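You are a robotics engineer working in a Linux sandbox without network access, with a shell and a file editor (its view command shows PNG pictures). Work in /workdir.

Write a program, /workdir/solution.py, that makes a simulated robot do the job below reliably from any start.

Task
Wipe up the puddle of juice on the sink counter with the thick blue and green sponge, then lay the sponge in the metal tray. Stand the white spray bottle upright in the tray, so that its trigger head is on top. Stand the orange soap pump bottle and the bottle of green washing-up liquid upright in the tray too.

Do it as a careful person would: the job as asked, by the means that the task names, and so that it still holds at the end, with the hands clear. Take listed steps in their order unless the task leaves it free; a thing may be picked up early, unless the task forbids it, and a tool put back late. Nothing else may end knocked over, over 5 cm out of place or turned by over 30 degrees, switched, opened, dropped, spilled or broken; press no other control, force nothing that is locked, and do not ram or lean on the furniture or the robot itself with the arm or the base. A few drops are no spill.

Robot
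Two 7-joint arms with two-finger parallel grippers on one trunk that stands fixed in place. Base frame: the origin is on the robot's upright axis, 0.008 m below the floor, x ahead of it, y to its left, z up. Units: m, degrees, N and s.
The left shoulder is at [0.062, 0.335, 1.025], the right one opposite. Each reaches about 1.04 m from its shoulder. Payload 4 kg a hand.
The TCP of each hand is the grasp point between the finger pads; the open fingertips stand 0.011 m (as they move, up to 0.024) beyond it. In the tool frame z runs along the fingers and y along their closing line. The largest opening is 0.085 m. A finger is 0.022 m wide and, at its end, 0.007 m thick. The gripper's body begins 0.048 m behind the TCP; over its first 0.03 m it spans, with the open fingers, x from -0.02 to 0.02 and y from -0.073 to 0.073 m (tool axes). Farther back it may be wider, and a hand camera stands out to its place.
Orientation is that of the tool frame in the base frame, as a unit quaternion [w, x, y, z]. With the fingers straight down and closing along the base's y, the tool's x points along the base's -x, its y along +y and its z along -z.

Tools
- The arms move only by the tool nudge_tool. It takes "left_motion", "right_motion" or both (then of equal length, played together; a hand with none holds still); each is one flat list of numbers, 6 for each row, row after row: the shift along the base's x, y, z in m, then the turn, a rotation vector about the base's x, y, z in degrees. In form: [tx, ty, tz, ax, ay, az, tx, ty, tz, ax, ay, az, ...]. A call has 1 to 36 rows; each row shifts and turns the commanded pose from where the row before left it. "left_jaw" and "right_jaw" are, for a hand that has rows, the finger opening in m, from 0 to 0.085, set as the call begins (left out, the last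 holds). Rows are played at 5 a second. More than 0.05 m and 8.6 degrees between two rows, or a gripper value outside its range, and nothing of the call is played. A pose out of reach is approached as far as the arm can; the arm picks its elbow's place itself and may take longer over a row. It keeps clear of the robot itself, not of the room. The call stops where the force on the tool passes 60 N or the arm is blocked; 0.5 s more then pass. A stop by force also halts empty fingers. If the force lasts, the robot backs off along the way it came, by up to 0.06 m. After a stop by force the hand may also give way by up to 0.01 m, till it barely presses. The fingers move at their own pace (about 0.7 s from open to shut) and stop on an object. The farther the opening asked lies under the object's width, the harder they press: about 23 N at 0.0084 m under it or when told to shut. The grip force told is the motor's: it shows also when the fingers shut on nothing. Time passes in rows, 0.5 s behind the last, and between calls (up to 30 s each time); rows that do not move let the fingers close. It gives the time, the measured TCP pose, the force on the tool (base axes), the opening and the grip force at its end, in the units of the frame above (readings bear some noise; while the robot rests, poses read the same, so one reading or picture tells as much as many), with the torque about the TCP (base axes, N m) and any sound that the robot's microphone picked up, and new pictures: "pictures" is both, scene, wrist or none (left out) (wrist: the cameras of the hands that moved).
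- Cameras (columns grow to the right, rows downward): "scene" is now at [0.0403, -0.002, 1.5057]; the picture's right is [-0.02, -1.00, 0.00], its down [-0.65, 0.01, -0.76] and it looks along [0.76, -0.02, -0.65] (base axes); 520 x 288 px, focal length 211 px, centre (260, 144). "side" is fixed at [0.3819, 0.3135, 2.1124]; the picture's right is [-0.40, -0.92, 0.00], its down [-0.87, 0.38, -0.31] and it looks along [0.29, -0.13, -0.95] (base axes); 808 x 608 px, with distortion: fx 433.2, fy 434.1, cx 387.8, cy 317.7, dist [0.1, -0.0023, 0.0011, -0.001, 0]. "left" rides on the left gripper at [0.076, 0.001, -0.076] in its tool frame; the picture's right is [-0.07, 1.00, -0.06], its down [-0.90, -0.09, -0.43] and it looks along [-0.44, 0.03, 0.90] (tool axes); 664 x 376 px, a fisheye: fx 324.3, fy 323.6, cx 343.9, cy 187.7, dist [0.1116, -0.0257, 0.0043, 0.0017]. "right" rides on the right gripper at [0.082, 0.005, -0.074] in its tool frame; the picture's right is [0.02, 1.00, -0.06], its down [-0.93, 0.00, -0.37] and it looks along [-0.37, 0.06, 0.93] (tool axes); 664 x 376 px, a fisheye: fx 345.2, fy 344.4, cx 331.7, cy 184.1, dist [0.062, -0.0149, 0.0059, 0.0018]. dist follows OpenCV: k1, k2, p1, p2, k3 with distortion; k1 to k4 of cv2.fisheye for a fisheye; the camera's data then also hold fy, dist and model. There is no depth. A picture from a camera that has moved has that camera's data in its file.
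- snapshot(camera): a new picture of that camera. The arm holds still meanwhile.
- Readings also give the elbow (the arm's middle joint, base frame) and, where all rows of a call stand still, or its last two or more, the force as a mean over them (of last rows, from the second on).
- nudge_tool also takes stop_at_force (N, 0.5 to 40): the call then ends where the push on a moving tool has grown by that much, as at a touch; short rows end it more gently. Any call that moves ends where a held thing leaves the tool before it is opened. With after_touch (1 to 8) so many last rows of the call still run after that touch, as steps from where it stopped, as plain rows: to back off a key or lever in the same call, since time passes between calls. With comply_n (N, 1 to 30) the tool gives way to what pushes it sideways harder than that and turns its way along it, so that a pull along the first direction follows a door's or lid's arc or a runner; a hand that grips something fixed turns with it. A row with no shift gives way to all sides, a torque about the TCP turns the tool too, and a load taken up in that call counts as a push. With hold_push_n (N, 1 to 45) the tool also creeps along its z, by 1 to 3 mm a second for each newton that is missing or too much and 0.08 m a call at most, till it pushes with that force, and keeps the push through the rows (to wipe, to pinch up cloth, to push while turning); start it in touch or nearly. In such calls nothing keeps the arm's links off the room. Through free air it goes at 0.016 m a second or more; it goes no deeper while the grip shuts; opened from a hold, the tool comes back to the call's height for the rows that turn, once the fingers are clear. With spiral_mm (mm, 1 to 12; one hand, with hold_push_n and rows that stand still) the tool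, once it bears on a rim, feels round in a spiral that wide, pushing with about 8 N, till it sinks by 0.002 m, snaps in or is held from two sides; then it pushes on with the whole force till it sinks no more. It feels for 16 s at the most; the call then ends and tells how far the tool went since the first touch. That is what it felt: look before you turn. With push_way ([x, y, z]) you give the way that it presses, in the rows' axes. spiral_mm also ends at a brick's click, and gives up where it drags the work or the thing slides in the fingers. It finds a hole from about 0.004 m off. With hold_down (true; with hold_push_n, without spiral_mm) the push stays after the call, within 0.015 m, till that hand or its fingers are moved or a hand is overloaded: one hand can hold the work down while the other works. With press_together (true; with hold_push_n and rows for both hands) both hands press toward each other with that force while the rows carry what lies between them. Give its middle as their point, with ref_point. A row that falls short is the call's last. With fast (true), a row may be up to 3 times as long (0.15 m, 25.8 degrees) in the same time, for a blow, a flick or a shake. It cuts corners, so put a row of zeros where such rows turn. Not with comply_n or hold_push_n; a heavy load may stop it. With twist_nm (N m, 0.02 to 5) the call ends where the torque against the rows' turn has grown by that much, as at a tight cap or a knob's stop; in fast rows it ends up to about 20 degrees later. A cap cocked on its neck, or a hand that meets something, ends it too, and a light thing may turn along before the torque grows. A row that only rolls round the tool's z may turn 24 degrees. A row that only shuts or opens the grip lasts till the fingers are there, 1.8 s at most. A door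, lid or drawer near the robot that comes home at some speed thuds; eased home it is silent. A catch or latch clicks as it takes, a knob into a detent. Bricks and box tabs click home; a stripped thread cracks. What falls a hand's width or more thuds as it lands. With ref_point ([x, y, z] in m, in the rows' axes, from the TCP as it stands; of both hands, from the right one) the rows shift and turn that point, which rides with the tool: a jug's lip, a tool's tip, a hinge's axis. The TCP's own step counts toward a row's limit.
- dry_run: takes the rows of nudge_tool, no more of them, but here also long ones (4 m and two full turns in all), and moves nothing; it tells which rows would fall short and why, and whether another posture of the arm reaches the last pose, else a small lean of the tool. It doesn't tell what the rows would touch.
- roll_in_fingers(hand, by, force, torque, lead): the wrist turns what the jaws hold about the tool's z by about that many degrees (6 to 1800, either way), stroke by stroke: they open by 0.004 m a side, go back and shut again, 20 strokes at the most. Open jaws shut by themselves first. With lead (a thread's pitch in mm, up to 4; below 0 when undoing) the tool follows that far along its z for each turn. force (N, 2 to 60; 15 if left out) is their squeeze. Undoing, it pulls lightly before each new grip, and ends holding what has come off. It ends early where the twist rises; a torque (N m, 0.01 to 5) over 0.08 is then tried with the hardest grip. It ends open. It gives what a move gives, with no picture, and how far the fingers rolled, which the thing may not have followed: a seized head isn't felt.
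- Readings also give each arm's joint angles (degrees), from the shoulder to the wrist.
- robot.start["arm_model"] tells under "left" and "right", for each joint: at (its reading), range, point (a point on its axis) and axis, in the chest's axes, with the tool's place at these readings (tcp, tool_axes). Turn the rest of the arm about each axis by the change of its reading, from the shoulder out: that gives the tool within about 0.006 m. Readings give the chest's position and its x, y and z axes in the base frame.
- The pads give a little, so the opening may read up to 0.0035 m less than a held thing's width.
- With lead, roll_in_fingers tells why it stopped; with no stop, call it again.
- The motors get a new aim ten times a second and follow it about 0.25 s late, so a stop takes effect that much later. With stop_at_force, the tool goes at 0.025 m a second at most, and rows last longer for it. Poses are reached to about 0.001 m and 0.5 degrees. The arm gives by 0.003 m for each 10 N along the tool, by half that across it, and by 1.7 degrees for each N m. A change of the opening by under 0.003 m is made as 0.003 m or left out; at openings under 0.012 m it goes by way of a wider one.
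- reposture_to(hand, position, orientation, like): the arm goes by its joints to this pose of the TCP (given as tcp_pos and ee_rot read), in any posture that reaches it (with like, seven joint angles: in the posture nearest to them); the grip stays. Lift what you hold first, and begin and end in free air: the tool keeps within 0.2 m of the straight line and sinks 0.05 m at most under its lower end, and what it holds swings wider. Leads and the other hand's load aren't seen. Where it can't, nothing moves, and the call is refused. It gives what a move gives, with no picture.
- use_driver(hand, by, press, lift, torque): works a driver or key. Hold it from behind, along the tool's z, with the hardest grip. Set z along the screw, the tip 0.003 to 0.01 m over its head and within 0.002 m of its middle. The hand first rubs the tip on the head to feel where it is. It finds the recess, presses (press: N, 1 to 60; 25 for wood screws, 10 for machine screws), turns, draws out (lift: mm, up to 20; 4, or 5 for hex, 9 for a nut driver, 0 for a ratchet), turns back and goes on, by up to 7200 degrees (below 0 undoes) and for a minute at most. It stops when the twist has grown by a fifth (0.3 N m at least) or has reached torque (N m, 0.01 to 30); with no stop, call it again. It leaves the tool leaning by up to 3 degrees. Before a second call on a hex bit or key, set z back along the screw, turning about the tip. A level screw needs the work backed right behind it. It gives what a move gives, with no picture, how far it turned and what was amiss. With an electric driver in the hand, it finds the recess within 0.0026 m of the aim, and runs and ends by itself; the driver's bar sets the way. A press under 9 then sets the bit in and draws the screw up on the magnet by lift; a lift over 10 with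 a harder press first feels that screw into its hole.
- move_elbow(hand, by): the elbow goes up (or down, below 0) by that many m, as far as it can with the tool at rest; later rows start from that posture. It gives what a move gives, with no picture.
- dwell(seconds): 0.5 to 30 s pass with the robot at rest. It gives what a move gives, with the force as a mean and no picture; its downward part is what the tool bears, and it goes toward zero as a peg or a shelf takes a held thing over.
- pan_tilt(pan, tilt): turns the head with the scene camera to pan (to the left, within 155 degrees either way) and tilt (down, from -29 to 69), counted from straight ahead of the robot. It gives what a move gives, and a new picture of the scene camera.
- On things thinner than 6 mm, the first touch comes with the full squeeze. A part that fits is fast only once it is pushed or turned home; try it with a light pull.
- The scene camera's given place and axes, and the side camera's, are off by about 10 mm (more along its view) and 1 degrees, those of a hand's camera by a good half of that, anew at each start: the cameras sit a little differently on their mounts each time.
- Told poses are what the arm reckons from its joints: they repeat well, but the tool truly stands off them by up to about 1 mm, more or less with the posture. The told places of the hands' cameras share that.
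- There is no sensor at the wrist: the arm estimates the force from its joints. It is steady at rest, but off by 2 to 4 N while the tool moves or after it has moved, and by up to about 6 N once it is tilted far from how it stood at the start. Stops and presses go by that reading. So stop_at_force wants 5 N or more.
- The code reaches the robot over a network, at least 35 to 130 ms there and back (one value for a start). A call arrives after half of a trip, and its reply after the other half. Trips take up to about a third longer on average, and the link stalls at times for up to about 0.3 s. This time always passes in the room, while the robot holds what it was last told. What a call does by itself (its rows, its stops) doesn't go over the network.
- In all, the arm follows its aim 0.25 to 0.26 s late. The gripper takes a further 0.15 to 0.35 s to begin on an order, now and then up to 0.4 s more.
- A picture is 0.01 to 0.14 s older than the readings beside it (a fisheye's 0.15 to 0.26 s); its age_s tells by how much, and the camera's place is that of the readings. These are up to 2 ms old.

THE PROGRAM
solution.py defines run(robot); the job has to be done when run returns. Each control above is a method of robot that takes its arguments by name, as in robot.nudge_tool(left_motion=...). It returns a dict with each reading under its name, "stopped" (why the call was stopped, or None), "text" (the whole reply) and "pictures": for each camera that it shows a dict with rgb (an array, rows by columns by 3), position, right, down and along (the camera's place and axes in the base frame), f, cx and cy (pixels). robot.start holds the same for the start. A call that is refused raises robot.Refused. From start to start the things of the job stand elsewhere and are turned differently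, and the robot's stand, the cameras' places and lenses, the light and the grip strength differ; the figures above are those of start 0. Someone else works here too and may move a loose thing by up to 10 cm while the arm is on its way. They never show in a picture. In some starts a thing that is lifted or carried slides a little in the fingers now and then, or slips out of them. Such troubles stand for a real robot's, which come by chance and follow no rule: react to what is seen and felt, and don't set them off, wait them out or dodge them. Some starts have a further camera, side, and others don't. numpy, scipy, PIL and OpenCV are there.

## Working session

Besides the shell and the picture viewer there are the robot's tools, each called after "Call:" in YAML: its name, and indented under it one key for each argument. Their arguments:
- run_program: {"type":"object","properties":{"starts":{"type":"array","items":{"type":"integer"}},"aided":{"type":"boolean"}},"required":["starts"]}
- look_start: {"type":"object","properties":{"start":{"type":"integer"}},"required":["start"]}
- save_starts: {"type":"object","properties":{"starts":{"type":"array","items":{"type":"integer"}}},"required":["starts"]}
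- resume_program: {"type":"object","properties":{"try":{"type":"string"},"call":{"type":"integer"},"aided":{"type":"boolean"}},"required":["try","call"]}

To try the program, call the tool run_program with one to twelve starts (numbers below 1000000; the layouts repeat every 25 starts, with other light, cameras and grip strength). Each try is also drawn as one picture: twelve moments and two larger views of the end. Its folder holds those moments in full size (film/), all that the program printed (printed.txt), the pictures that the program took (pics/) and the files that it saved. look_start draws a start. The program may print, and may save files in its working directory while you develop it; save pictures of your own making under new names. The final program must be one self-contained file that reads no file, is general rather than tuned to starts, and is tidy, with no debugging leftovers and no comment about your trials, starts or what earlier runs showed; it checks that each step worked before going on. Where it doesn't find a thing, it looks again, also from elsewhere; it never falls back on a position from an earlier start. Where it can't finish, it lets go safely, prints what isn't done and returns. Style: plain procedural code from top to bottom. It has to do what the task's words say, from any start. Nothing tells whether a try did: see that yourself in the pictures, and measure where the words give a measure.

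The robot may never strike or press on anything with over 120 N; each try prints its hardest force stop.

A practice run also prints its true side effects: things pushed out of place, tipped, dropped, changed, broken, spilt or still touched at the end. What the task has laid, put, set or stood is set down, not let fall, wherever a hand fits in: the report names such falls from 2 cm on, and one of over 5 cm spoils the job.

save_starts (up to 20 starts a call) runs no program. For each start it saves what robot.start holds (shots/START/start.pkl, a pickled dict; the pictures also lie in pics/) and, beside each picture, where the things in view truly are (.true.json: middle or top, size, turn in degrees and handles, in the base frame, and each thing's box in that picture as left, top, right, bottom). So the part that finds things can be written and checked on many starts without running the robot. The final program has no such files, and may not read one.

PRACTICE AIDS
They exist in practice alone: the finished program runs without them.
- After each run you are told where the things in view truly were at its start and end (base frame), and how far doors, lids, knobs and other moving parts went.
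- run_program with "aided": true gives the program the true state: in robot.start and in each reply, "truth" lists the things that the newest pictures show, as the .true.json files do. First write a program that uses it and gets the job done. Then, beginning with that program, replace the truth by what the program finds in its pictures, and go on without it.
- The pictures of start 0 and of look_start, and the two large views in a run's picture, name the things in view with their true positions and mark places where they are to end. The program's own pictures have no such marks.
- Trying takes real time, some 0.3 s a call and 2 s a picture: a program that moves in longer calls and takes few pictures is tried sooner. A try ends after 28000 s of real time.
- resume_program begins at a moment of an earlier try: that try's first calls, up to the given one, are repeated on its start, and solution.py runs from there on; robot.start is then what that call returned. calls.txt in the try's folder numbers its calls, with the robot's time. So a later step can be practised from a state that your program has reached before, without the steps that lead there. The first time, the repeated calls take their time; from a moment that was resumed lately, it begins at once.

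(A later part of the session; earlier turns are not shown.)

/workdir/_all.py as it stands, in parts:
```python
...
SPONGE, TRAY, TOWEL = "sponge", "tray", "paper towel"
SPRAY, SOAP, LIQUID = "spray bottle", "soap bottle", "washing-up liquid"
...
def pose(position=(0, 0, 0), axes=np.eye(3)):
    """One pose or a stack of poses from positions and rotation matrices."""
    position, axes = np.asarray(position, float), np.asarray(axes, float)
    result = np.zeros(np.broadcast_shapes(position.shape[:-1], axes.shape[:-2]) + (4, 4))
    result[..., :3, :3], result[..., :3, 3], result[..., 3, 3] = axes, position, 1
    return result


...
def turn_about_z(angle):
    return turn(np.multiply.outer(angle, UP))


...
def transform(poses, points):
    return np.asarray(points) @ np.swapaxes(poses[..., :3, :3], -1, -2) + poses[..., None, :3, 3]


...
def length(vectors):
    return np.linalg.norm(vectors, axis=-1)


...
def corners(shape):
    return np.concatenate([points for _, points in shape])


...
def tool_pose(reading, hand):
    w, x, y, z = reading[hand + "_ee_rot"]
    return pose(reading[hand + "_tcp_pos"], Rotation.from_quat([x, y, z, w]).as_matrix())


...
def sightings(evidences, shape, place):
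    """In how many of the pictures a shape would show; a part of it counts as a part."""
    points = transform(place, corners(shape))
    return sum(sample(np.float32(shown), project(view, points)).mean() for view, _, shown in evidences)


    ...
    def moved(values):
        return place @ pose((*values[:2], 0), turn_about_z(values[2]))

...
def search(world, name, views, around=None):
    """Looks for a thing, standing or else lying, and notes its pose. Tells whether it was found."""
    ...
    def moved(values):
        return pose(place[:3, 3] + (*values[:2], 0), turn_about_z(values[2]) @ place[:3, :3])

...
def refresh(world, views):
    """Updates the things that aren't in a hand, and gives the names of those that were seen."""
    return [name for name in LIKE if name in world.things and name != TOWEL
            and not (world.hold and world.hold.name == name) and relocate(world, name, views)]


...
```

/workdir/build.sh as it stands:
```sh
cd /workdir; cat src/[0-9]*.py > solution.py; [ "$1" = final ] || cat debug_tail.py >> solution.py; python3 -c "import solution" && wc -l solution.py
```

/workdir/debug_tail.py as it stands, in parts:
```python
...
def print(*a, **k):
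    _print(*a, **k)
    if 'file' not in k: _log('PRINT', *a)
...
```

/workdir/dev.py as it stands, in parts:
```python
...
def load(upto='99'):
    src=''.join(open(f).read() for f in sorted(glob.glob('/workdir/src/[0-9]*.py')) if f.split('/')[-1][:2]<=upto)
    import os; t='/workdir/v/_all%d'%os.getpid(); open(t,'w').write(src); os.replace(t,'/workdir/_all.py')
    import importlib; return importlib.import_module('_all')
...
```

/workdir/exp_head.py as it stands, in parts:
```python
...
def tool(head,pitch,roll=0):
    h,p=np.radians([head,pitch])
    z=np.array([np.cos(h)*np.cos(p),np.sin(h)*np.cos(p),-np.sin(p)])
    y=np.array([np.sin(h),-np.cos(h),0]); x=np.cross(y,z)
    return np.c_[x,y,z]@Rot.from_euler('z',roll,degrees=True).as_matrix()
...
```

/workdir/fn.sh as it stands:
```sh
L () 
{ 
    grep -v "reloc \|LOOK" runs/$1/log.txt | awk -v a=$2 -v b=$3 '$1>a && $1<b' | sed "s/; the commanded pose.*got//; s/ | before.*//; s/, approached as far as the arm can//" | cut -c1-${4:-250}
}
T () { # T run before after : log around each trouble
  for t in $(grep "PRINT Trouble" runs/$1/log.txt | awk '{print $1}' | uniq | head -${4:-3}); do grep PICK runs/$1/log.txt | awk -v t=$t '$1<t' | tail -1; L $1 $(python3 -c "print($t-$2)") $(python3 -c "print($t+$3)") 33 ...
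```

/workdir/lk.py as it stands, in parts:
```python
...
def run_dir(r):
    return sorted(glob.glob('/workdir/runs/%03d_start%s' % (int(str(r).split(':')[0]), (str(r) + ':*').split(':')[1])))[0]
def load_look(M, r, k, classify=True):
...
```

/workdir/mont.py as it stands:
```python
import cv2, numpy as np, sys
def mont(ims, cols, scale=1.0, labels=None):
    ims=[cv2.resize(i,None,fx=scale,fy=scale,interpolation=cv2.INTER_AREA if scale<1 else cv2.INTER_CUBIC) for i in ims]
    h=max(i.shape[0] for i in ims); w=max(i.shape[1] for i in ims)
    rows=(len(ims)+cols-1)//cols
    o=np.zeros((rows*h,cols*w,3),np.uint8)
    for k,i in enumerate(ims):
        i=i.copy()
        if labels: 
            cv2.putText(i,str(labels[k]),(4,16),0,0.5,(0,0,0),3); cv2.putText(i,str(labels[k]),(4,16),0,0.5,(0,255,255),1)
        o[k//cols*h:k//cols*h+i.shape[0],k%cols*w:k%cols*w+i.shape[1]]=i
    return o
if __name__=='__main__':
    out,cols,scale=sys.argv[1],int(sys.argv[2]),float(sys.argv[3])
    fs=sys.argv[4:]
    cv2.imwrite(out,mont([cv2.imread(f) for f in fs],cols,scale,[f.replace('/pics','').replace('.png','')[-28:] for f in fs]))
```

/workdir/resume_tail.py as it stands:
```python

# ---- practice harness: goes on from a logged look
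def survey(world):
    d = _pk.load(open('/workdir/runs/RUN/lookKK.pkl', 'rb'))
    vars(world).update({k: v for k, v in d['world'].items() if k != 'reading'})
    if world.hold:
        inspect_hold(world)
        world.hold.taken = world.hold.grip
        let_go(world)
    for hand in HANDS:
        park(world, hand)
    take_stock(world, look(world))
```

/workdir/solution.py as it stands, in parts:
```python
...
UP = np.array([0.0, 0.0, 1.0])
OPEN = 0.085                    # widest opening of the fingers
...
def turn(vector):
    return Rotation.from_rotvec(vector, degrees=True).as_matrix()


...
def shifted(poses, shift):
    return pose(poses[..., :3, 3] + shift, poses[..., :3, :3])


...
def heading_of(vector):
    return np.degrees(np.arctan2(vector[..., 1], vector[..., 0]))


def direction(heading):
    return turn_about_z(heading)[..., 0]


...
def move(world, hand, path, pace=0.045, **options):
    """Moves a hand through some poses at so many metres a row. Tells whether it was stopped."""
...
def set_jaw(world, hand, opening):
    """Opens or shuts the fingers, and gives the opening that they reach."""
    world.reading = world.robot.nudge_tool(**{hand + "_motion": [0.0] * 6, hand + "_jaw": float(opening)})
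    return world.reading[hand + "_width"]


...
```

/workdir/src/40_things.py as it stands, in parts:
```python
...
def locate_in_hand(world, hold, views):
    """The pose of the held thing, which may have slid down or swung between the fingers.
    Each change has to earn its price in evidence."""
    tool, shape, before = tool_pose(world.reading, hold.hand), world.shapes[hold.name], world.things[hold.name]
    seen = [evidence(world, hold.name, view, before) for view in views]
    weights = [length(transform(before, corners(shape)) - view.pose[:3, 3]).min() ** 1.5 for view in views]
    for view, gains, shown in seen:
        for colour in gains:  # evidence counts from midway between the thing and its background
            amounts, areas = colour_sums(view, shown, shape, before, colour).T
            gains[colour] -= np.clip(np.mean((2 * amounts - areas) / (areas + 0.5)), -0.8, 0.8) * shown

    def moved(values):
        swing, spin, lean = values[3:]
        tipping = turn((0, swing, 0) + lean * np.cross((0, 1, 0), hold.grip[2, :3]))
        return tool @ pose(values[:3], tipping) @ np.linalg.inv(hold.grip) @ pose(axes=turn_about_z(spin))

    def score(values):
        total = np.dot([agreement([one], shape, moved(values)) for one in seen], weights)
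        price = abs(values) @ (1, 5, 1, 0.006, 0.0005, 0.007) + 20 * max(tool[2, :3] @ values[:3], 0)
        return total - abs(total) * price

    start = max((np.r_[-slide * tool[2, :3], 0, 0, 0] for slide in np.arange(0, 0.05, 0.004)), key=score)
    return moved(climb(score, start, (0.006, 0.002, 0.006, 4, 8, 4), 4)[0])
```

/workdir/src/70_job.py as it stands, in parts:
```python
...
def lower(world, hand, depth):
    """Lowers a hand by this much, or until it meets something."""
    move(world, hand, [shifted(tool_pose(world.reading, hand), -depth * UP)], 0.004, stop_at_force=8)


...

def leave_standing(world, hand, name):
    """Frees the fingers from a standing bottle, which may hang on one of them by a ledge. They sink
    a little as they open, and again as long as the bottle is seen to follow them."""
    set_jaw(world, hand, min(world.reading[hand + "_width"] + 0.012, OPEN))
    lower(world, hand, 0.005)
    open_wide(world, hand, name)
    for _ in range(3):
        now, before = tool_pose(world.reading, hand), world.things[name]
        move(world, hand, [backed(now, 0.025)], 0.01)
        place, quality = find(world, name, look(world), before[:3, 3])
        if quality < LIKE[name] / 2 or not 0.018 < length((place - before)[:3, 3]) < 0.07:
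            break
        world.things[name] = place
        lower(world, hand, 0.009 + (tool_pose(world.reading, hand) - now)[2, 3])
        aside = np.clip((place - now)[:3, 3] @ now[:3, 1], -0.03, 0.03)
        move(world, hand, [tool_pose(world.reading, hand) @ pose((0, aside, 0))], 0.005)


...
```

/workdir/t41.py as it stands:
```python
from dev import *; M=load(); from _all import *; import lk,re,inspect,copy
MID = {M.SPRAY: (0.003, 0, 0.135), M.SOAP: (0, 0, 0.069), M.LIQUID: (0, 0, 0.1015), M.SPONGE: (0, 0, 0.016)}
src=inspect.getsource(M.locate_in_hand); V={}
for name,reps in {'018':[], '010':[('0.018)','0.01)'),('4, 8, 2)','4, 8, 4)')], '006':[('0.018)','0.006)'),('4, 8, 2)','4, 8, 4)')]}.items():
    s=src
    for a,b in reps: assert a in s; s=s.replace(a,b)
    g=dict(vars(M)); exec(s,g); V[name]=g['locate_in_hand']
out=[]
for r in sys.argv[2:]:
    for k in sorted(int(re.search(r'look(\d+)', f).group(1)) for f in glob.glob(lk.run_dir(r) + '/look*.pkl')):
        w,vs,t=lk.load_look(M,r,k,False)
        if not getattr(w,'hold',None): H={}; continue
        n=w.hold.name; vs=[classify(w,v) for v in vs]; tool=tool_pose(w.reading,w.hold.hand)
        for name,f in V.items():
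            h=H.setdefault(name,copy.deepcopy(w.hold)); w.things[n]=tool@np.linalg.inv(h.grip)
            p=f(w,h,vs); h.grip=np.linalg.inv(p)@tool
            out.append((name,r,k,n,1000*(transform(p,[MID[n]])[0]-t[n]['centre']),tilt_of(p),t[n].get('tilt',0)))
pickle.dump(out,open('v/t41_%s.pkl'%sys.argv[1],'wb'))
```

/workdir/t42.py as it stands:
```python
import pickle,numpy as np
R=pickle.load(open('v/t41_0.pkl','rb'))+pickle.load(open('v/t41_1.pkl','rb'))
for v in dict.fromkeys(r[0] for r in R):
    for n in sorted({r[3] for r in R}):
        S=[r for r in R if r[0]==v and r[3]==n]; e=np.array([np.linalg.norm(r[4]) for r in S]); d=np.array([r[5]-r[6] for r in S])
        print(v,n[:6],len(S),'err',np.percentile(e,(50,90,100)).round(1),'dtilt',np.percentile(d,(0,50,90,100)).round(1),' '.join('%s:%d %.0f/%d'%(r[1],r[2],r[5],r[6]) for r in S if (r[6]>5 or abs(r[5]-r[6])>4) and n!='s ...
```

View /workdir/v/lk.png

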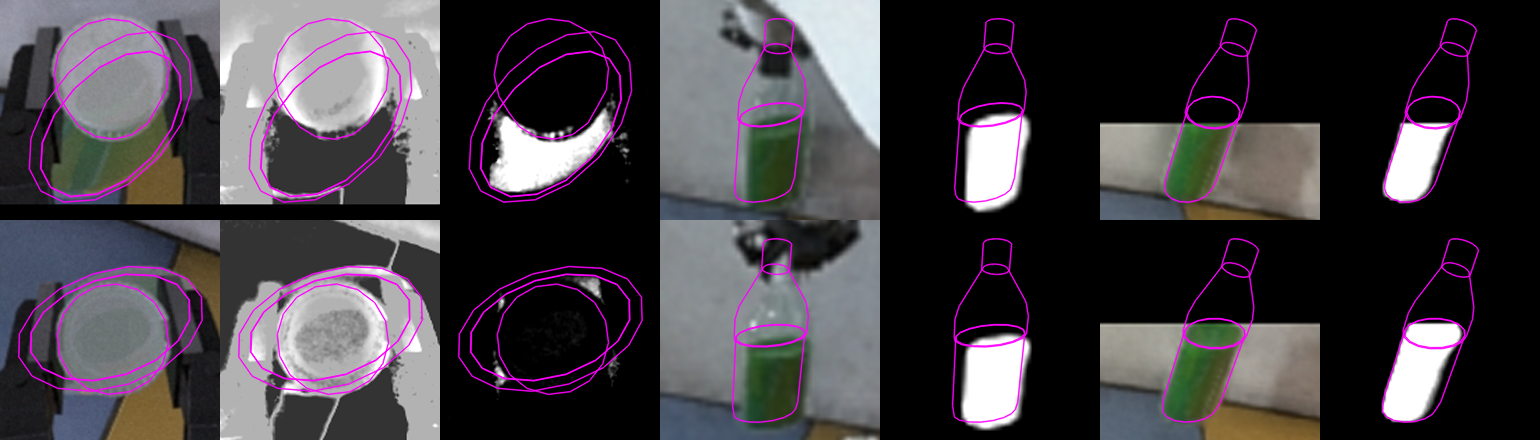

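```bash
cd /workdir && python3 - <<'E'
s=open('t41.py').read()
a=s.index("for name,reps in"); b=s.index("    s=src")
s=s[:a]+'''W="weights = [length(transform(before, corners(shape)) - view.pose[:3, 3]).min() ** 1.5 for view in views]"
for name,reps in {'base':[], 'sight':[(W,W+"; weights=[x*(1 if one[0].camera==hold.hand else min(1,1.4*sightings([one],shape,before))) for x,one in zip(weights,seen)]")],
   'all':[(W,W+"; weights=[x*sightings([one],shape,before) for x,one in zip(weights,seen)]")],
   'gloss':[("    def moved(values):","    for _,gains,_ in seen:\\n        if 'glossy green' in gains: gains['green']=gains['glossy green']\\n    def moved(values):")]}.items():
'''+s[b:]
open('t41.py','w').write(s)
s=open('t42.py').read()
s=s[:s.index("        print(v")]+'''        z=np.array([r[4][2] for r in S])
        print(v,n[:6],len(S),'err',np.percentile(e,(50,90,99,100)).round(1),'z',np.percentile(z,(0,2,50,98,100)).round(1),'dtilt',np.percentile(d,(0,50,90,100)).round(1),' '.join('%s:%d'%(r[1],r[2]) for r in S if abs(r[4][2])>10)[:100])
'''
open('t42.py','w').write(s)
E
R=$(ls -d runs/019_* runs/021_* runs/026_* | sed 's/runs\/0//; s/_start/:/'); A=$(echo "$R" | sed -n '1~2p'); B=$(echo "$R" | sed -n '2~2p'); export OMP_NUM_THREADS=1; (timeout 1500 python3 t41.py 0 $A & timeout 1500 python3 t41.py 1 $B; wait); python3 t42.py
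```

```text
base soap b 186 err [ 3.7  6.7 10.  10.3] z [-9.1 -5.6 -1.5  1.4  1.9] dtilt [-7.  -0.3  1.7  2.9] 
base sponge 271 err [ 4.1  7.2 10.1 14.7] z [-13.7  -9.   -2.1   2.7   4.2] dtilt [ 0.   0.4  1.1 16.7] 21:60:12
base spray  200 err [2.5 4.4 6.2 8. ] z [-4.2 -3.5 -1.2  2.4  6.8] dtilt [-3.   0.2  0.6  1.4] 
base washin 183 err [ 4.4  8.7 25.2 26.4] z [-25.6 -23.7  -3.1   1.5   2.5] dtilt [-4.2  0.2  1.9  3.5] 21:57:36 26:76:33 26:76:34 26:76:35 26:76:36 26:76:37 26:76:44 26:76:45 26:76:46
sight soap b 186 err [ 3.3  6.3  9.  11.1] z [-6.7 -6.  -1.8  1.4  1.8] dtilt [-6.4 -0.2  1.3  3.1] 
sight sponge 271 err [ 4.7  7.9 11.8 14.1] z [-13.4  -9.4  -2.6   3.4   4.6] dtilt [ 0.   0.4  1.8 16.1] 21:60:12 26:75:12 26:77:12 21:57:10
sight spray  200 err [2.5 4.4 6.6 8. ] z [-4.2 -3.5 -1.2  2.1  6.6] dtilt [-2.6  0.2  0.6  1.4] 
sight washin 183 err [ 4.2  7.9 17.3 22.2] z [-21.8 -14.5  -2.8   1.1   2.5] dtilt [-3.3  0.2  1.9  3.5] 26:76:33 26:76:34 26:76:35 26:76:36 26:76:37 26:76:43 26:76:45 26:76:46
all soap b 186 err [ 3.4  6.3 10.4 14.8] z [-10.8  -6.1  -1.8   1.4   1.8] dtilt [-8.9 -0.1  1.3  3.1] 21:61:25
all sponge 271 err [ 4.5  7.8 10.9 14. ] z [-13.   -8.9  -2.5   2.7   3.5] dtilt [ 0.   0.4  1.9 16.1] 19:38:15 21:60:12 26:75:12 26:77:12
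all spray  200 err [2.5 4.3 6.8 7.8] z [-4.2 -3.5 -1.1  2.6  5.7] dtilt [-1.6  0.2  0.6  1.5] 
all washin 183 err [ 4.5  8.6 17.3 22.8] z [-22.3 -14.5  -2.9   1.2   2.1] dtilt [-3.3  0.1  1.9  3.5] 26:76:33 26:76:34 26:76:35 26:76:36 26:76:37 26:76:43 26:76:45 26:76:46
gloss soap b 186 err [ 3.7  6.7 10.  10.3] z [-9.1 -5.6 -1.5  1.4  1.9] dtilt [-7.  -0.3  1.7  2.9] 
gloss sponge 271 err [ 4.1  7.2 10.1 14.7] z [-13.7  -9.   -2.1   2.7   4.2] dtilt [ 0.   0.4  1.1 16.7] 21:60:12
gloss spray  200 err [2.5 4.4 6.2 8. ] z [-4.2 -3.5 -1.2  2.4  6.8] dtilt [-3.   0.2  0.6  1.4] 
gloss washin 183 err [ 4.   6.6  8.5 10.3] z [-6.3 -5.7 -1.2  2.5  4.9] dtilt [-2.9  0.2  1.9  2.9] 
```

```bash
cd /workdir && python3 - <<'E'
s=open('t41.py').read()
a=s.index('W="weights'); b=s.index("    s=src")
s=s[:a]+'''W="    seen = ["
for name,reps in {'base':[], 'green':[(W,"    shape=[(c.split()[-1],p) for c,p in shape]\\n"+W)],
   'gloss':[(W,"    shape=[('glossy green' if c=='green' else c,p) for c,p in shape]\\n"+W)]}.items():
'''+s[b:]
s=s.replace("if not getattr(w,'hold',None): H={}; continue","if not getattr(w,'hold',None) or w.hold.name!=LIQUID: H={}; continue")
s=s.replace("t[n].get('tilt',0)))","t[n].get('tilt',0),1000*(tool[2,3]-t[n]['centre'][2])))")
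open('t41.py','w').write(s)
E
R=$(ls -d runs/015_* runs/016_* runs/017_* runs/019_* runs/021_* runs/026_* | sed 's/runs\/0//; s/_start/:/'); A=$(echo "$R" | sed -n '1~2p'); B=$(echo "$R" | sed -n '2~2p'); export OMP_NUM_THREADS=1; (timeout 560 python3 t41.py 0 $A & timeout 560 python3 t41.py 1 $B; wait); python3 t42.py; python3 - <<'E'
import pickle,numpy as np
R=pickle.load(open('/workdir/v/t41_0.pkl','rb'))+pickle.load(open('/workdir/v/t41_1.pkl','rb'))
for r in R:
    if r[7]>100: print(r[0],r[1],r[2],r[4].round(),round(r[5]),r[6],round(r[7]))
E
```

```text
base washin 283 err [ 4.4  8.4 25.2 26.4] z [-25.6 -12.7  -3.    1.3   2.5] dtilt [-4.2  0.3  2.   4.1] 21:57:36 26:76:33 26:76:34 26:76:35 26:76:36 26:76:37 26:76:44 26:76:45 26:76:46
green washin 283 err [ 3.8  6.4  8.9 10.5] z [-8.  -5.8 -1.1  2.2  4.9] dtilt [-2.9  0.4  1.9  3.9] 
gloss washin 283 err [ 3.7  6.1  8.2 10.8] z [-7.2 -6.3 -1.   2.6  4.3] dtilt [-3.3  0.3  2.   3.7] 
base 15:37 27 [ 2.  1. -3.] 2 1 123
green 15:37 27 [ 0. -2.  2.] 0 1 123
gloss 15:37 27 [ 1. -2.  2.] 1 1 123
base 15:37 28 [ 2.  2. -2.] 3 2 124
green 15:37 28 [ 1. -2.  3.] 0 2 124
gloss 15:37 28 [2. 0. 2.] 2 2 124
base 15:37 29 [ 4.  1. -3.] 3 2 124
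green 15:37 29 [ 1. -2.  3.] 0 2 124
gloss 15:37 29 [2. 0. 2.] 2 2 124
base 15:37 30 [ 3.  1. -3.] 3 2 124
green 15:37 30 [ 1. -1.  1.] 1 2 124
gloss 15:37 30 [ 2. -1. -0.] 2 2 124
base 15:37 31 [ 3. -2. -2.] 3 2 125
green 15:37 31 [ 2. -1.  1.] 2 2 125
gloss 15:37 31 [ 2. -1.  1.] 3 2 125
base 17:34 27 [ 3.  2. -5.] 1 0 102
green 17:34 27 [ 2. -1.  1.] 0 0 102
gloss 17:34 27 [2. 0. 1.] 0 0 102
base 17:34 28 [ 3.  1. -5.] 1 0 102
green 17:34 28 [2. 1. 1.] 1 0 102
gloss 17:34 28 [2. 2. 1.] 2 0 102
base 17:34 29 [ 3.  1. -5.] 1 0 102
green 17:34 29 [3. 3. 1.] 2 0 102
gloss 17:34 29 [3. 2. 1.] 1 0 102
```

```bash
cd /workdir && python3 - <<'E'
s=open('src/40_things.py').read()
s=s.replace('''    tool, shape, before = tool_pose(world.reading, hold.hand), world.shapes[hold.name], world.things[hold.name]
''','''    tool, before = tool_pose(world.reading, hold.hand), world.things[hold.name]
    shape = [(colour.split()[-1], points) for colour, points in world.shapes[hold.name]]
''')
open('src/40_things.py','w').write(s)
E
. fn.sh; L 025_start41 0 999 330 | sed 's/ q \[[^]]*\]//; s/; the commanded.*one//; s/stop_at_force/saf/' | cut -c1-210 | head -24; echo;  L 020_start41 0 999 330 | sed 's/ q \[[^]]*\]//; s/; the commanded.*one//; s/stop_at_force/saf/' | cut -c1-210 | head -16; grep PICK runs/019_start41/log.txt; python3 lk.py 25:41 2 3
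```

```text
 188.4 #7 nudge l 3  [0.994, 0.0497, 1.1212] F [0.7, -3.7, -4.5] w 0.0243 25.1    T:soap [0.986, 0.026, 1.037] y4.0 t15
 188.4   INHAND soap b at [0.99, 0.031, 1.033] yaw 11 tilt 11 ERR [4, 5, -3] dyaw 7 truetilt 15 slid 1
 191.1 #11 nudge l 6  [0.9763, 0.0262, 1.1228] F [-0.4, -2.3, -4.7] w 0.0243 24.9    T:soap [0.979, 0.015, 1.036] y5.0 t4
 191.1   INHAND soap b at [0.983, 0.018, 1.033] yaw 11 tilt 0 ERR [4, 4, -2] dyaw 6 truetilt 4 slid 1
 193.4 #15 nudge l 2  [0.9765, 0.0271, 1.1235] F [0.8, -3.6, -6.2] w 0.0243 24.6   
 197.3 #16 nudge l 18 {'saf': 6} [0.9761, 0.0255, 1.0742] F [-0.4, -1.1, -2.6] w 0.0243 24.6 row 16 (left hand): FORCE   T:soap [0.98, 0.016, 0.987] y5.0 t3
 197.3   INHAND soap b at [0.984, 0.019, 0.984] yaw 12 tilt 0 ERR [4, 3, -3] dyaw 7 truetilt 3 slid 1
 199.5 #20 nudge l 1 {'left_jaw': 0.0363} [0.9761, 0.0255, 1.0736] F [1.2, -2.8, -3.0] w 0.0369 0.0    T:soap [0.979, 0.013, 0.986] y5.0 t1
 200.7 #21 nudge l 3 {'saf': 8} [0.976, 0.026, 1.0735] F [1.6, -3.1, 1.3] w 0.0369 0.1   
 202.3 #22 nudge l 1 {'left_jaw': 0.085} [0.9764, 0.0264, 1.0761] F [0.7, -0.2, 2.3] w 0.0852 0.0    T:soap [0.969, 0.007, 0.989] y3.0 t9
 203.7 #23 nudge l 4  [0.9562, 0.0385, 1.0769] F [2.5, -2.5, 0.2] w 0.0849 0.0    T:soap [0.956, 0.016, 0.99] y7.0 t13
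 203.7   find  soap b at [0.928, 0.038, 0.987] yaw 63 tilt 0 ERR [-28, 22, -3] dyaw 56 truetilt 13 q 0.17
 205.7 #27 nudge l 4  [0.903, 0.0679, 1.08] F [1.3, -3.0, -6.4] w 0.0852 0.0    T:spon [0.59, 0.12, 0.937] yNone tNone T:tray [0.711, 0.093, 0.929] y-45.0 t0 T:spra [0.73, -0.032, 1.056] y-19.0 t0 T:soap [0.888
 210.3 #28 nudge l 15  [0.5456, 0.2309, 1.4284] F [0.3, -1.5, -1.3] w 0.0852 0.0    T:soap [0.923, -0.018, 0.945] y44.0 t83
 219.6 #29 repos l 0  [0.3441, 0.551, 1.4453] F [0.0, 0.2, -2.1] w 0.0852 0.1   
 219.6   find  soap b at [0.939, -0.048, 0.987] yaw -28 tilt 0 ERR [16, -30, 42] dyaw -72 truetilt 83 q 0.24
 219.6   find {'upset': True} soap b at [0.92, -0.021, 0.951] yaw -140 tilt 90 ERR [-3, -3, 6] dyaw -4 truetilt 83 q 0.61
 219.6 PRINT Not done: the soap bottle isn't in the tray as asked; the washing-up liquid isn't in the tray as asked.
 219.6 END real 84 s cpu 4 s

 187.8 #7 nudge l 4  [0.9939, 0.0495, 1.1296] F [-0.3, -2.3, -5.9] w 0.0243 25.1    T:soap [0.986, 0.026, 1.045] y4.0 t14
 187.8   INHAND soap b at [0.992, 0.03, 1.036] yaw 14 tilt 9 ERR [6, 4, -9] dyaw 10 truetilt 15 slid 32
 190.3 #11 nudge l 6  [0.974, 0.033, 1.1272] F [0.5, -2.6, -6.6] w 0.0243 24.4    T:soap [0.976, 0.019, 1.04] y5.0 t6
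 190.3   INHAND soap b at [0.983, 0.024, 1.032] yaw 16 tilt 0 ERR [7, 6, -9] dyaw 11 truetilt 6 slid 32
 191.8 #15 nudge l 2  [0.975, 0.0325, 1.127] F [1.1, -2.5, -3.3] w 0.0243 24.6   
 196.1 #16 nudge l 18 {'saf': 6} [0.9749, 0.0311, 1.0734] F [0.7, -1.1, -2.4] w 0.024 25.0 row 18 (left hand): FORCE   T:soap [0.979, 0.021, 0.987] y0.0 t3
 196.1   INHAND soap b at [0.983, 0.024, 0.979] yaw 14 tilt 1 ERR [4, 3, -8] dyaw 14 truetilt 3 slid 32
 196.1   find  washin at [0.814, 0.492, 1.02] yaw -17 tilt 0 ERR [-120, 111, 1] dyaw 9 truetilt 0 q 0.00
 196.1   find {'upset': True} washin at [0.722, 0.608, 1.02] yaw 146 tilt 0 ERR [-212, 227, 1] dyaw -8 truetilt 0 q 0.00
 198.9 #20 nudge l 1 {'left_jaw': 0.034} [0.9748, 0.0309, 1.0726] F [1.8, -2.1, -2.9] w 0.0345 0.3    T:soap [0.979, 0.019, 0.986] y0.0 t1
 200.7 #21 nudge l 5 {'saf': 8} [0.9746, 0.0293, 1.0719] F [1.5, -1.1, -2.2] w 0.0345 0.1 row 5 (left hand): FORCE  
 202.3 #22 nudge l 1 {'left_jaw': 0.085} [0.9747, 0.0296, 1.0715] F [0.0, -1.0, -2.7] w 0.0852 0.1   
 204.5 #23 nudge l 8  [0.9024, 0.0742, 1.0834] F [0.8, -2.0, -2.5] w 0.0852 0.1   
 208.8 #24 nudge l 15  [0.5495, 0.2497, 1.4273] F [-0.3, -1.8, -3.6] w 0.0852 0.0   
 211.9 #25 repos l 0  [0.3439, 0.5514, 1.445] F [0.4, -0.9, -1.6] w 0.0852 0.0   
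 211.9 PICK soap bottle left az -37 pitch 12 h 0.132 skew 0 cost 2.4
  35.7 PICK sponge left az 0 pitch 60 h 0.031 skew 0 cost 1.4
 105.1 PICK spray bottle right az 180 pitch 20 h 0.257 skew 0 cost 1.7
 160.6 PICK soap bottle left az -37 pitch 12 h 0.132 skew 0 cost 3.8
 265.6 PICK washing-up liquid left az 30 pitch 35 h 0.195 skew 0 cost 1.3
```

View /workdir/v/lk.png

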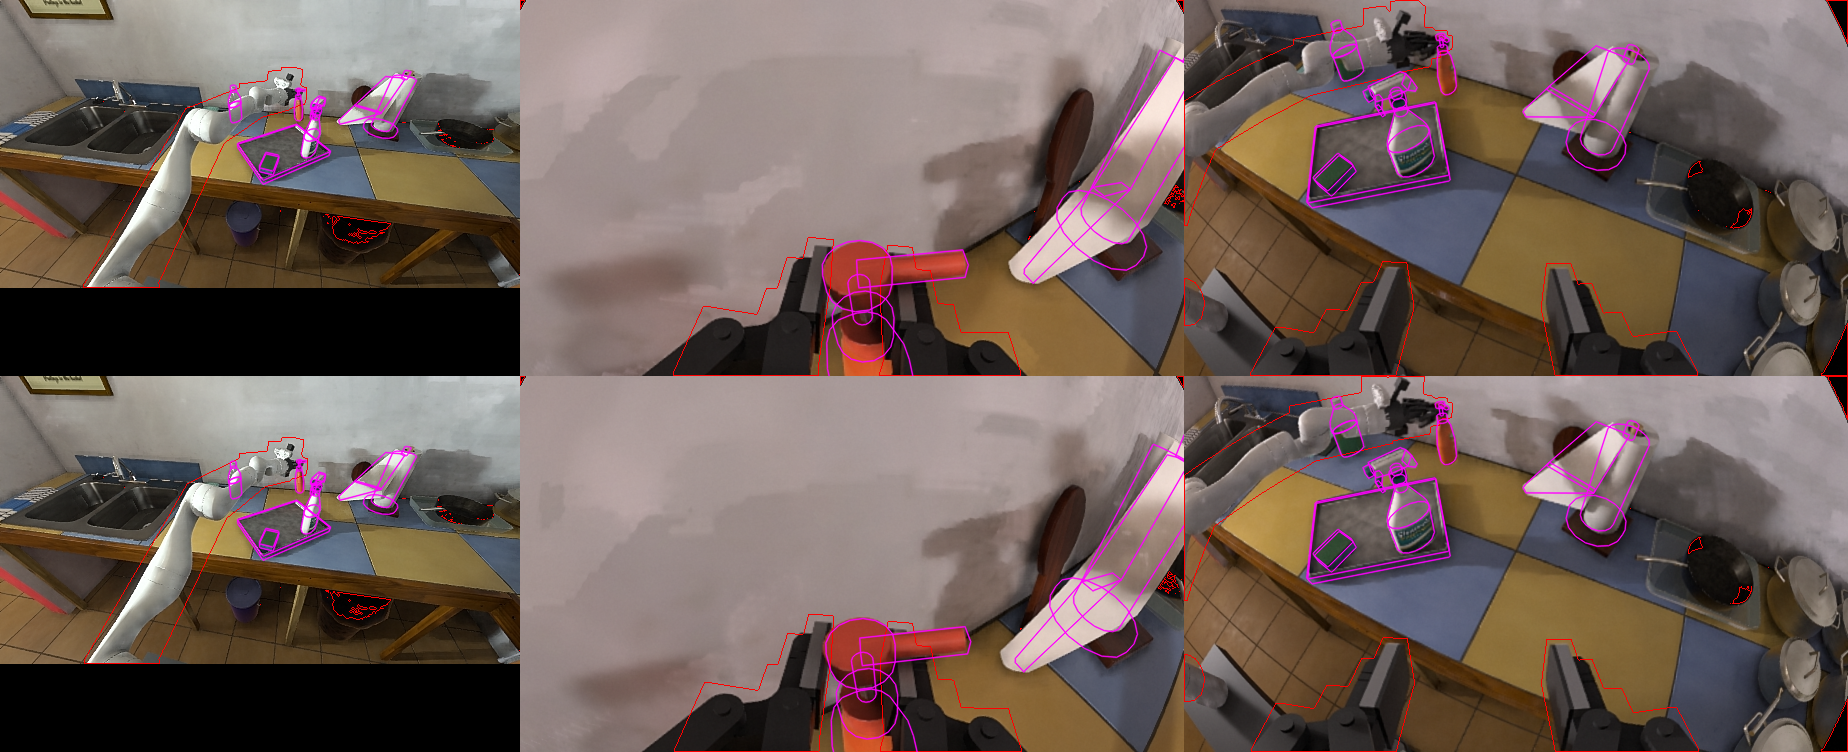

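```bash
cd /workdir && grep -h -A4 "nudge . 4  " runs/026_*/log.txt | grep "  find  " | awk '{print $3,$NF}' | sort | awk '{a[$1]=a[$1]" "$2} END{for(k in a) print k,a[k]}'
python3 - <<'E'
s=open('src/70_job.py').read()
s=s.replace('''    """Lowers a hand by this much, or until it meets something."""
    move(world, hand, [shifted(tool_pose(world.reading, hand), -depth * UP)], 0.004, stop_at_force=8)
''','''    """Lowers a hand by this much, or until it meets something, and leaves no pressure on that."""
    aim = shifted(tool_pose(world.reading, hand), -depth * UP)
    if not move(world, hand, [aim], 0.004, stop_at_force=8):
        now = tool_pose(world.reading, hand)
        if (now - aim)[2, 3] > 0.002:
            move(world, hand, [shifted(now, (now - aim)[2, 3] * UP)])
''').replace('''world.reading[hand + "_width"] + 0.012, OPEN''','''world.reading[hand + "_width"] + 0.022, OPEN''')
open('src/70_job.py','w').write(s)
E
bash build.sh && sed 's/RUN/019_start41/; s/KK/22/' resume_tail.py >> solution.py; echo "def work(world): pass" >> solution.py
```

```text
washin  0.59 0.66 0.72 0.72 0.73 0.73 0.73 0.74 0.74 0.75 0.76 0.76 0.78 0.81 0.85
spray  0.14 0.22 0.55 0.56 0.57 0.59 0.59 0.61 0.62 0.64 0.64 0.65 0.66 0.69
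soap  0.47 0.62 0.63 0.66 0.66 0.66 0.68 0.71 0.72 0.75 0.76 0.81
1631 solution.py
```

Call:
resume_program:
  try: "019_start41"
  call: 119
  aided: true

```text
start 41: the program ran to its end; ended at 223 s after 40 calls; force stops 0; side effects: none; picture: runs/027_start41/film.png
truly, at the start (base frame, m): sponge middle [0.672, 0.561, 0.934]; baking tray middle [0.717, 0.083, 0.93], turned -49.0 degrees; spray bottle middle [0.833, -0.344, 1.052], turned -46.0 degrees; hand soap bottle middle [1.0, 0.045, 0.986], turned 3.0 degrees; washing-up liquid bottle middle [0.934, 0.381, 1.019], turned 154.0 degrees
truly, at the end (base frame, m): sponge middle [0.599, 0.121, 0.937]; baking tray middle [0.717, 0.083, 0.929], turned -49.0 degrees; spray bottle middle [0.726, -0.043, 1.056], turned -23.0 degrees; hand soap bottle middle [0.937, 0.003, 0.986], turned -2.0 degrees; washing-up liquid bottle middle [0.934, 0.381, 1.019], turned 154.0 degrees
truly, parts that move: hand soap pump slides from 0 (shut) to 12 (open) mm: -0 at the start, -0 to -0 on the way, -0 at the end; spray bottle trigger turns from 0 (shut) to 20 (open) degrees: -0 at the start, -0 to -0 on the way, -0 at the end; hanging paper towel turns from 0 (shut) to 50 (open) degrees: -0 at the start, -0 to -0 on the way, -0 at the end
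Not done: the soap bottle isn't in the tray as asked; the washing-up liquid isn't in the tray as asked.
```

```bash
cd /workdir && cat >> fn.sh <<'E'
S () { L $1 ${2:-0} ${3:-9999} 330 | sed 's/ q \[[^]]*\]//; s/; the commanded.*one//; s/stop_at_force/saf/' | cut -c1-${4:-200}; }
E
. fn.sh; S 027_start41 | head -20
```

```text
 188.3 #7 nudge l 3  [0.9934, 0.0494, 1.1208] F [0.8, -1.9, -5.1] w 0.0243 25.1    T:soap [0.986, 0.026, 1.036] y4.0 t15
 188.3   INHAND soap b at [0.989, 0.03, 1.033] yaw 15 tilt 11 ERR [3, 4, -4] dyaw 11 truetilt 15 slid 1
 191.6 #11 nudge l 6  [0.9786, 0.0258, 1.123] F [0.8, -2.1, -6.9] w 0.0243 24.9    T:soap [0.979, 0.015, 1.036] y1.0 t4
 191.6   INHAND soap b at [0.983, 0.018, 1.033] yaw 12 tilt 0 ERR [4, 3, -3] dyaw 11 truetilt 4 slid 1
 193.1 #15 nudge l 2  [0.9793, 0.0282, 1.1236] F [0.1, -3.4, -5.2] w 0.0243 24.6   
 197.0 #16 nudge l 18 {'saf': 6} [0.9786, 0.0257, 1.0745] F [-1.5, -2.4, -1.5] w 0.0243 24.6 row 16 (left hand): FORCE   T:soap [0.98, 0.015, 0.987] y0.0 t3
 197.0   INHAND soap b at [0.982, 0.017, 0.985] yaw 11 tilt 1 ERR [2, 2, -2] dyaw 11 truetilt 3 slid 1
 197.0   find  washin at [0.918, 0.413, 1.02] yaw -44 tilt 0 ERR [-16, 32, 1] dyaw -18 truetilt 0 q 0.00
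 197.0   find {'upset': True} washin at [0.993, 0.614, 1.02] yaw 50 tilt 0 ERR [59, 233, 1] dyaw 76 truetilt 0 q 0.00
 199.8 #20 nudge l 1 {'left_jaw': 0.046299999999999994} [0.9786, 0.0256, 1.0738] F [0.9, -3.1, -2.7] w 0.0468 0.0    T:soap [0.978, 0.012, 0.986] y-1.0 t0
 200.9 #21 nudge l 3 {'saf': 8} [0.9787, 0.0254, 1.0734] F [0.5, -0.5, 1.2] w 0.0468 0.2   
 201.9 #22 nudge l 2  [0.9784, 0.0258, 1.0736] F [1.1, -2.8, -0.4] w 0.0468 0.0   
 203.3 #23 nudge l 1 {'left_jaw': 0.085} [0.9795, 0.0272, 1.076] F [0.2, -3.2, 1.0] w 0.0852 0.0    T:soap [0.969, 0.008, 0.989] y-1.0 t7
 205.5 #24 nudge l 4  [0.9585, 0.0404, 1.0776] F [3.0, -2.4, -6.8] w 0.0852 0.0    T:soap [0.947, 0.017, 0.989] y5.0 t8
 205.5 #25 snap  T:soap [0.942, 0.015, 0.988] y5.0 t5
 205.5 #26 snap  T:soap [0.94, 0.013, 0.988] y1.0 t4
 205.5   find  soap b at [0.935, 0.016, 0.987] yaw -141 tilt 0 ERR [-4, 5, 0] dyaw 41 truetilt 4 q 0.38
 207.6 #28 nudge l 4 {'saf': 8} [0.9577, 0.0394, 1.0774] F [0.5, -2.4, 1.4] w 0.0852 0.1    T:soap [0.936, 0.008, 0.987] y-2.0 t4
 208.6 #29 nudge l 2  [0.9582, 0.0406, 1.0777] F [0.6, -3.1, -3.3] w 0.0852 0.1   
 211.3 #30 nudge l 7  [0.9411, 0.0155, 1.0721] F [0.0, -1.5, -2.6] w 0.0852 0.2    T:soap [0.937, 0.003, 0.986] y-2.0 t0
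```

```bash
cd /workdir && python3 - <<'E'
s=open('src/70_job.py').read()
s=s.replace('''def leave_standing(world''','''def level_fingers(world, hand):
    """If one finger is lower than the other, eases the grip and rolls the hand level about that finger."""
    now = tool_pose(world.reading, hand)
    slope = np.degrees(np.arcsin(now[2, 1]))
    if abs(slope) > 4:
        width = set_jaw(world, hand, min(world.reading[hand + "_width"] + 0.007, OPEN))
        finger = now[:3, 3] - np.sign(slope) * width / 2 * now[:3, 1]
        roll = turn(slope * direction(heading_of(now[:3, 1]) + 90))
        move(world, hand, [pose(finger, roll) @ shifted(now, -finger)], 0.005)


def leave_standing(world''').replace('''    set_jaw(world, hand, min(world.reading[hand + "_width"] + 0.022, OPEN))
''','''    level_fingers(world, hand)
    set_jaw(world, hand, min(world.reading[hand + "_width"] + 0.014, OPEN))
''')
open('src/70_job.py','w').write(s)
E
bash build.sh && sed 's/RUN/019_start41/; s/KK/22/' resume_tail.py >> solution.py; echo "def work(world): pass" >> solution.py
```

```text
1643 solution.py
```

Call:
resume_program:
  try: "019_start41"
  call: 119
  aided: true

```text
start 41: the program ran to its end; ended at 225 s after 35 calls; force stops 0; side effects: none; picture: runs/028_start41/film.png
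truly, at the start (base frame, m): sponge middle [0.672, 0.561, 0.934]; baking tray middle [0.717, 0.083, 0.93], turned -49.0 degrees; spray bottle middle [0.833, -0.344, 1.052], turned -46.0 degrees; hand soap bottle middle [1.0, 0.045, 0.986], turned 3.0 degrees; washing-up liquid bottle middle [0.934, 0.381, 1.019], turned 154.0 degrees
truly, at the end (base frame, m): sponge middle [0.599, 0.121, 0.937]; baking tray middle [0.717, 0.083, 0.93], turned -49.0 degrees; spray bottle middle [0.726, -0.043, 1.056], turned -23.0 degrees; hand soap bottle middle [0.977, 0.01, 0.986], turned 1.0 degrees; washing-up liquid bottle middle [0.934, 0.381, 1.019], turned 154.0 degrees
truly, parts that move: hand soap pump slides from 0 (shut) to 12 (open) mm: -0 at the start, -0 to -0 on the way, -0 at the end; spray bottle trigger turns from 0 (shut) to 20 (open) degrees: -0 at the start, -0 to -0 on the way, -0 at the end; hanging paper towel turns from 0 (shut) to 50 (open) degrees: -0 at the start, -0 to -0 on the way, -0 at the end
Not done: the soap bottle isn't in the tray as asked; the washing-up liquid isn't in the tray as asked.
```

```bash
cd /workdir && . fn.sh; S 028_start41 | sed -n 5,22p
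```

```text
 193.2 #15 nudge l 2  [0.978, 0.0264, 1.1242] F [0.5, -2.3, -5.0] w 0.0243 24.8    T:soap [0.981, 0.015, 1.037] y3.0 t4
 197.1 #16 nudge l 18 {'saf': 6} [0.9776, 0.0265, 1.0746] F [0.2, -2.9, -1.3] w 0.0243 24.7 row 16 (left hand): FORCE   T:soap [0.98, 0.015, 0.987] y3.0 t4
 197.1   INHAND soap b at [0.985, 0.019, 0.985] yaw 12 tilt 1 ERR [5, 4, -2] dyaw 9 truetilt 4 slid 1
 197.1   find  washin at [0.821, 0.499, 1.02] yaw -20 tilt 0 ERR [-113, 118, 1] dyaw 6 truetilt 0 q 0.00
 197.1   find {'upset': True} washin at [0.959, 0.599, 0.945] yaw 100 tilt 90 ERR [25, 218, -74] dyaw -54 truetilt 0 q 0.00
 199.9 #20 nudge l 1 {'left_jaw': 0.0313} [0.9775, 0.0262, 1.0737] F [0.1, -3.1, -3.5] w 0.0321 0.3    T:soap [0.979, 0.014, 0.987] y3.0 t2
 201.9 #21 nudge l 7  [0.9776, 0.027, 1.0716] F [0.0, -2.1, -3.9] w 0.0321 0.1   
 203.1 #22 nudge l 1 {'left_jaw': 0.046099999999999995} [0.9777, 0.0273, 1.0707] F [-0.7, -3.1, -4.5] w 0.0459 0.1    T:soap [0.978, 0.012, 0.987] y3.0 t1
 204.3 #23 nudge l 3 {'saf': 8} [0.9777, 0.0266, 1.0689] F [1.6, -3.5, 0.5] w 0.0459 0.7   
 205.3 #24 nudge l 2  [0.9775, 0.0276, 1.0694] F [0.4, -2.4, -2.5] w 0.0459 0.2   
 206.7 #25 nudge l 1 {'left_jaw': 0.085} [0.9777, 0.0265, 1.0696] F [0.8, -4.5, -3.9] w 0.0849 0.1   
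 208.1 #26 nudge l 4  [0.9574, 0.0408, 1.0741] F [0.7, -3.8, -3.7] w 0.0849 0.1   
 208.1   find  soap b at [0.977, 0.011, 0.987] yaw 4 tilt 0 ERR [0, 1, 1] dyaw 3 truetilt 0 q 0.72
 211.1 #30 nudge l 4  [0.9076, 0.0721, 1.0843] F [2.1, -1.9, -1.9] w 0.0849 0.1   
 215.1 #31 nudge l 15  [0.5502, 0.2523, 1.4275] F [-0.2, -2.2, -2.0] w 0.0849 0.0   
 225.0 #32 repos l 0  [0.3441, 0.5498, 1.4452] F [1.3, -2.3, 0.6] w 0.0849 0.0   
 225.0 PRINT Not done: the soap bottle isn't in the tray as asked; the washing-up liquid isn't in the tray as asked.
 225.0 END real 83 s cpu 3 s
```

```bash
cd /workdir && cat resume2_tail.py drop_tail.py; bash build.sh && sed "s/RUN/021_start59/; s/KK/20/" resume2_tail.py >> solution.py
```

```text
# ---- practice harness: goes on from a logged look, with the fingers already open and the bottle hooked
def survey(world):
    global set_jaw, lower
    d = _pk.load(open('/workdir/runs/RUN/lookKK.pkl', 'rb'))
    vars(world).update({k: v for k, v in d['world'].items() if k != 'reading'})
    hand, name = world.hold.hand, world.hold.name
    if grips(world, hand):
        release(world, hand)
    else:
        world.hold, sj, lo = None, set_jaw, lower
        def set_jaw(*a): globals()['set_jaw'] = sj
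        def lower(*a): globals()['lower'] = lo
        leave_standing(world, hand, name)
        move(world, hand, [backed(tool_pose(world.reading, hand), 0.06)], 0.02)
    park(world, hand)
    take_stock(world, look(world))
def work(world): pass

# ---- practice harness: lets each bottle go once while it crosses the rim
import os as _os
_S = int(_os.getcwd().split('start')[-1]) if 'start' in _os.getcwd() else 0
_DROP = {BOTTLES[_S % 3]}
_go = go
def go(world, hand, path, pace=0.045, **options):
    if world.hold and world.hold.name in _DROP:
        fine = steps([tool_pose(world.reading, hand), *path], 0.004, 2)
        d = depth_in_tray(world, (fine @ np.linalg.inv(world.hold.grip))[:, :3, 3])
        want = (0.008, -0.008)[_S // 3 % 2]
        if d.max() > want:
            _DROP.discard(world.hold.name)
            _go(world, hand, [fine[np.argmax(d > want)]], pace)
            set_jaw(world, hand, OPEN)
            move(world, hand, [shifted(tool_pose(world.reading, hand), 0.05 * UP)])
            raise RuntimeError('HARNESS DROP')
    _go(world, hand, path, pace, **options)
1643 solution.py
```

Call:
resume_program:
  try: "021_start59"
  call: 104
  aided: true

```text
start 59: the program ran to its end; ended at 170 s after 13 calls; force stops 0; side effects: none; picture: runs/029_start59/film.png
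truly, at the start (base frame, m): sponge middle [0.758, 0.562, 0.936]; baking tray middle [0.622, -0.048, 0.933], turned 30.0 degrees; spray bottle middle [0.723, -0.358, 1.055], turned 84.0 degrees; hand soap bottle middle [0.951, -0.061, 0.989], turned -138.0 degrees; washing-up liquid bottle middle [0.797, 0.383, 1.022], turned -82.0 degrees
truly, at the end (base frame, m): sponge middle [0.492, -0.051, 0.941]; baking tray middle [0.622, -0.048, 0.933], turned 30.0 degrees; spray bottle middle [0.75, -0.038, 1.059], turned 127.0 degrees; hand soap bottle middle [0.951, -0.061, 0.989], turned -138.0 degrees; washing-up liquid bottle middle [0.797, 0.383, 1.022], turned -82.0 degrees
truly, parts that move: spray bottle trigger turns from 0 (shut) to 20 (open) degrees: -0 at the start, -0 to -0 on the way, -0 at the end; hand soap pump slides from 0 (shut) to 12 (open) mm: -0 at the start, -0 to -0 on the way, -0 at the end; hanging paper towel turns from 0 (shut) to 50 (open) degrees: -0 at the start, -0 to -0 on the way, -0 at the end
Not done: the soap bottle isn't in the tray as asked; the washing-up liquid isn't in the tray as asked.
```

```bash
cd /workdir && . fn.sh; S 029_start59 | head -14
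```

```text
 155.2 #1 nudge r 1 {'right_jaw': 0.0436} [0.7482, -0.0308, 1.1207] F [1.4, 0.7, -3.4] w 0.0436 0.0   
 157.2 #2 nudge r 3 {'saf': 8} [0.7486, -0.031, 1.1156] F [1.6, -0.9, 0.0] w 0.044 0.0   
 159.1 #3 nudge r 1 {'right_jaw': 0.085} [0.7484, -0.03, 1.1159] F [1.5, -0.8, 0.2] w 0.0853 0.0   
 160.5 #4 nudge r 4  [0.7244, -0.0232, 1.1166] F [3.4, 0.1, -0.9] w 0.0853 0.1   
 160.5   find  spray  at [0.754, -0.038, 1.058] yaw -48 tilt 0 ERR [4, 0, -1] dyaw 5 truetilt 0 q 0.53
 162.9 #8 nudge r 4  [0.6672, -0.0068, 1.1199] F [2.1, 1.0, -0.6] w 0.0853 0.0   
 166.5 #9 nudge r 12  [0.409, 0.0219, 1.4267] F [0.8, -0.3, -0.1] w 0.0853 0.0   
 170.1 #10 repos r 0  [0.3836, -0.4889, 1.4451] F [1.2, 1.9, -1.0] w 0.0853 0.0   
 170.1 PRINT Not done: the soap bottle isn't in the tray as asked; the washing-up liquid isn't in the tray as asked.
 170.1 END real 31 s cpu 2 s
```

```bash
cd /workdir && cat > t53.py <<'E'
from dev import *; M=load(); from _all import *; import lk,re,collections
MID = {SPRAY: (0.003, 0, 0.135), SOAP: (0, 0, 0.069), LIQUID: (0, 0, 0.1015), TRAY: (0, 0, 0.0125), SPONGE: (0, 0, 0.016)}
rng=np.random.default_rng(1); C=collections.Counter()
for r in sys.argv[1:]:
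    L=open(lk.run_dir(r)+'/log.txt').read().splitlines(); cases=[]; cur=None
    for l in L:
        m=re.search(r'PICK (sponge|spray bottle|soap bottle|washing-up liquid) (left|right)',l)
        if m: cur=m.group(1); i=0
        m=re.search(r'LOOK (\d+)',l)
        if m and cur:
            i+=1
            if i in (1,2): cases.append((int(m.group(1)),cur,'pick%d'%i))
            if i in (4,): cases.append((int(m.group(1)),TRAY,'carry'))
    for k,n,tag in cases:
        w,vs,t=lk.load_look(M,r,k); p=w.things[n]
        w.things[n]=pose(p[:3,3]+rng.uniform(0.03,0.1)*direction(rng.uniform(0,360)),turn_about_z(rng.uniform(-20,20))@p[:3,:3])
        ok=n in refresh(w,vs); e=1e3*length(transform(w.things[n],[MID[n]])[0]-t[n]['centre'])
        res='ok' if ok and e<10 else 'unseen' if not ok else 'WRONG'
        C[n[:4],tag,res]+=1
        if res=='WRONG': print(r,k,n,round(e),flush=True)
print(sorted(C.items()))
E
export OMP_NUM_THREADS=1; (timeout 570 python3 t53.py 26:62 26:63 26:65 26:66 26:68 21:50 21:51 21:52 21:53 21:54 & timeout 570 python3 t53.py 26:69 26:75 26:76 26:77 26:78 21:55 21:56 21:57 21:58 21:61; wait)
```

```text
26:69 26 soap bottle 44
21:56 36 tray 10
[(('soap', 'pick1', 'ok'), 10), (('soap', 'pick2', 'ok'), 10), (('spon', 'pick1', 'ok'), 10), (('spon', 'pick2', 'ok'), 10), (('spra', 'pick1', 'ok'), 10), (('spra', 'pick2', 'ok'), 10), (('tray', 'carry', 'ok'), 40), (('wash', 'pick1', 'ok'), 11), (('wash', 'pick2', 'ok'), 11)]
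21:61 44 tray 12
[(('soap', 'pick1', 'ok'), 12), (('soap', 'pick2', 'WRONG'), 1), (('soap', 'pick2', 'ok'), 10), (('soap', 'pick2', 'unseen'), 1), (('spon', 'pick1', 'ok'), 10), (('spon', 'pick2', 'ok'), 10), (('spra', 'pick1', 'ok'), 11), (('spra', 'pick2', 'ok'), 11), (('tray', 'carry', 'WRONG'), 2), (('tray', 'carry', 'ok'), 43), (('wash', 'pick1', 'ok'), 12), (('wash', 'pick2', 'ok'), 12)]
```

```bash
cd /workdir && rm -rf src_v4 && cp -r src src_v4 && bash build.sh && cat drop_tail.py >> solution.py
```

```text
1643 solution.py
```

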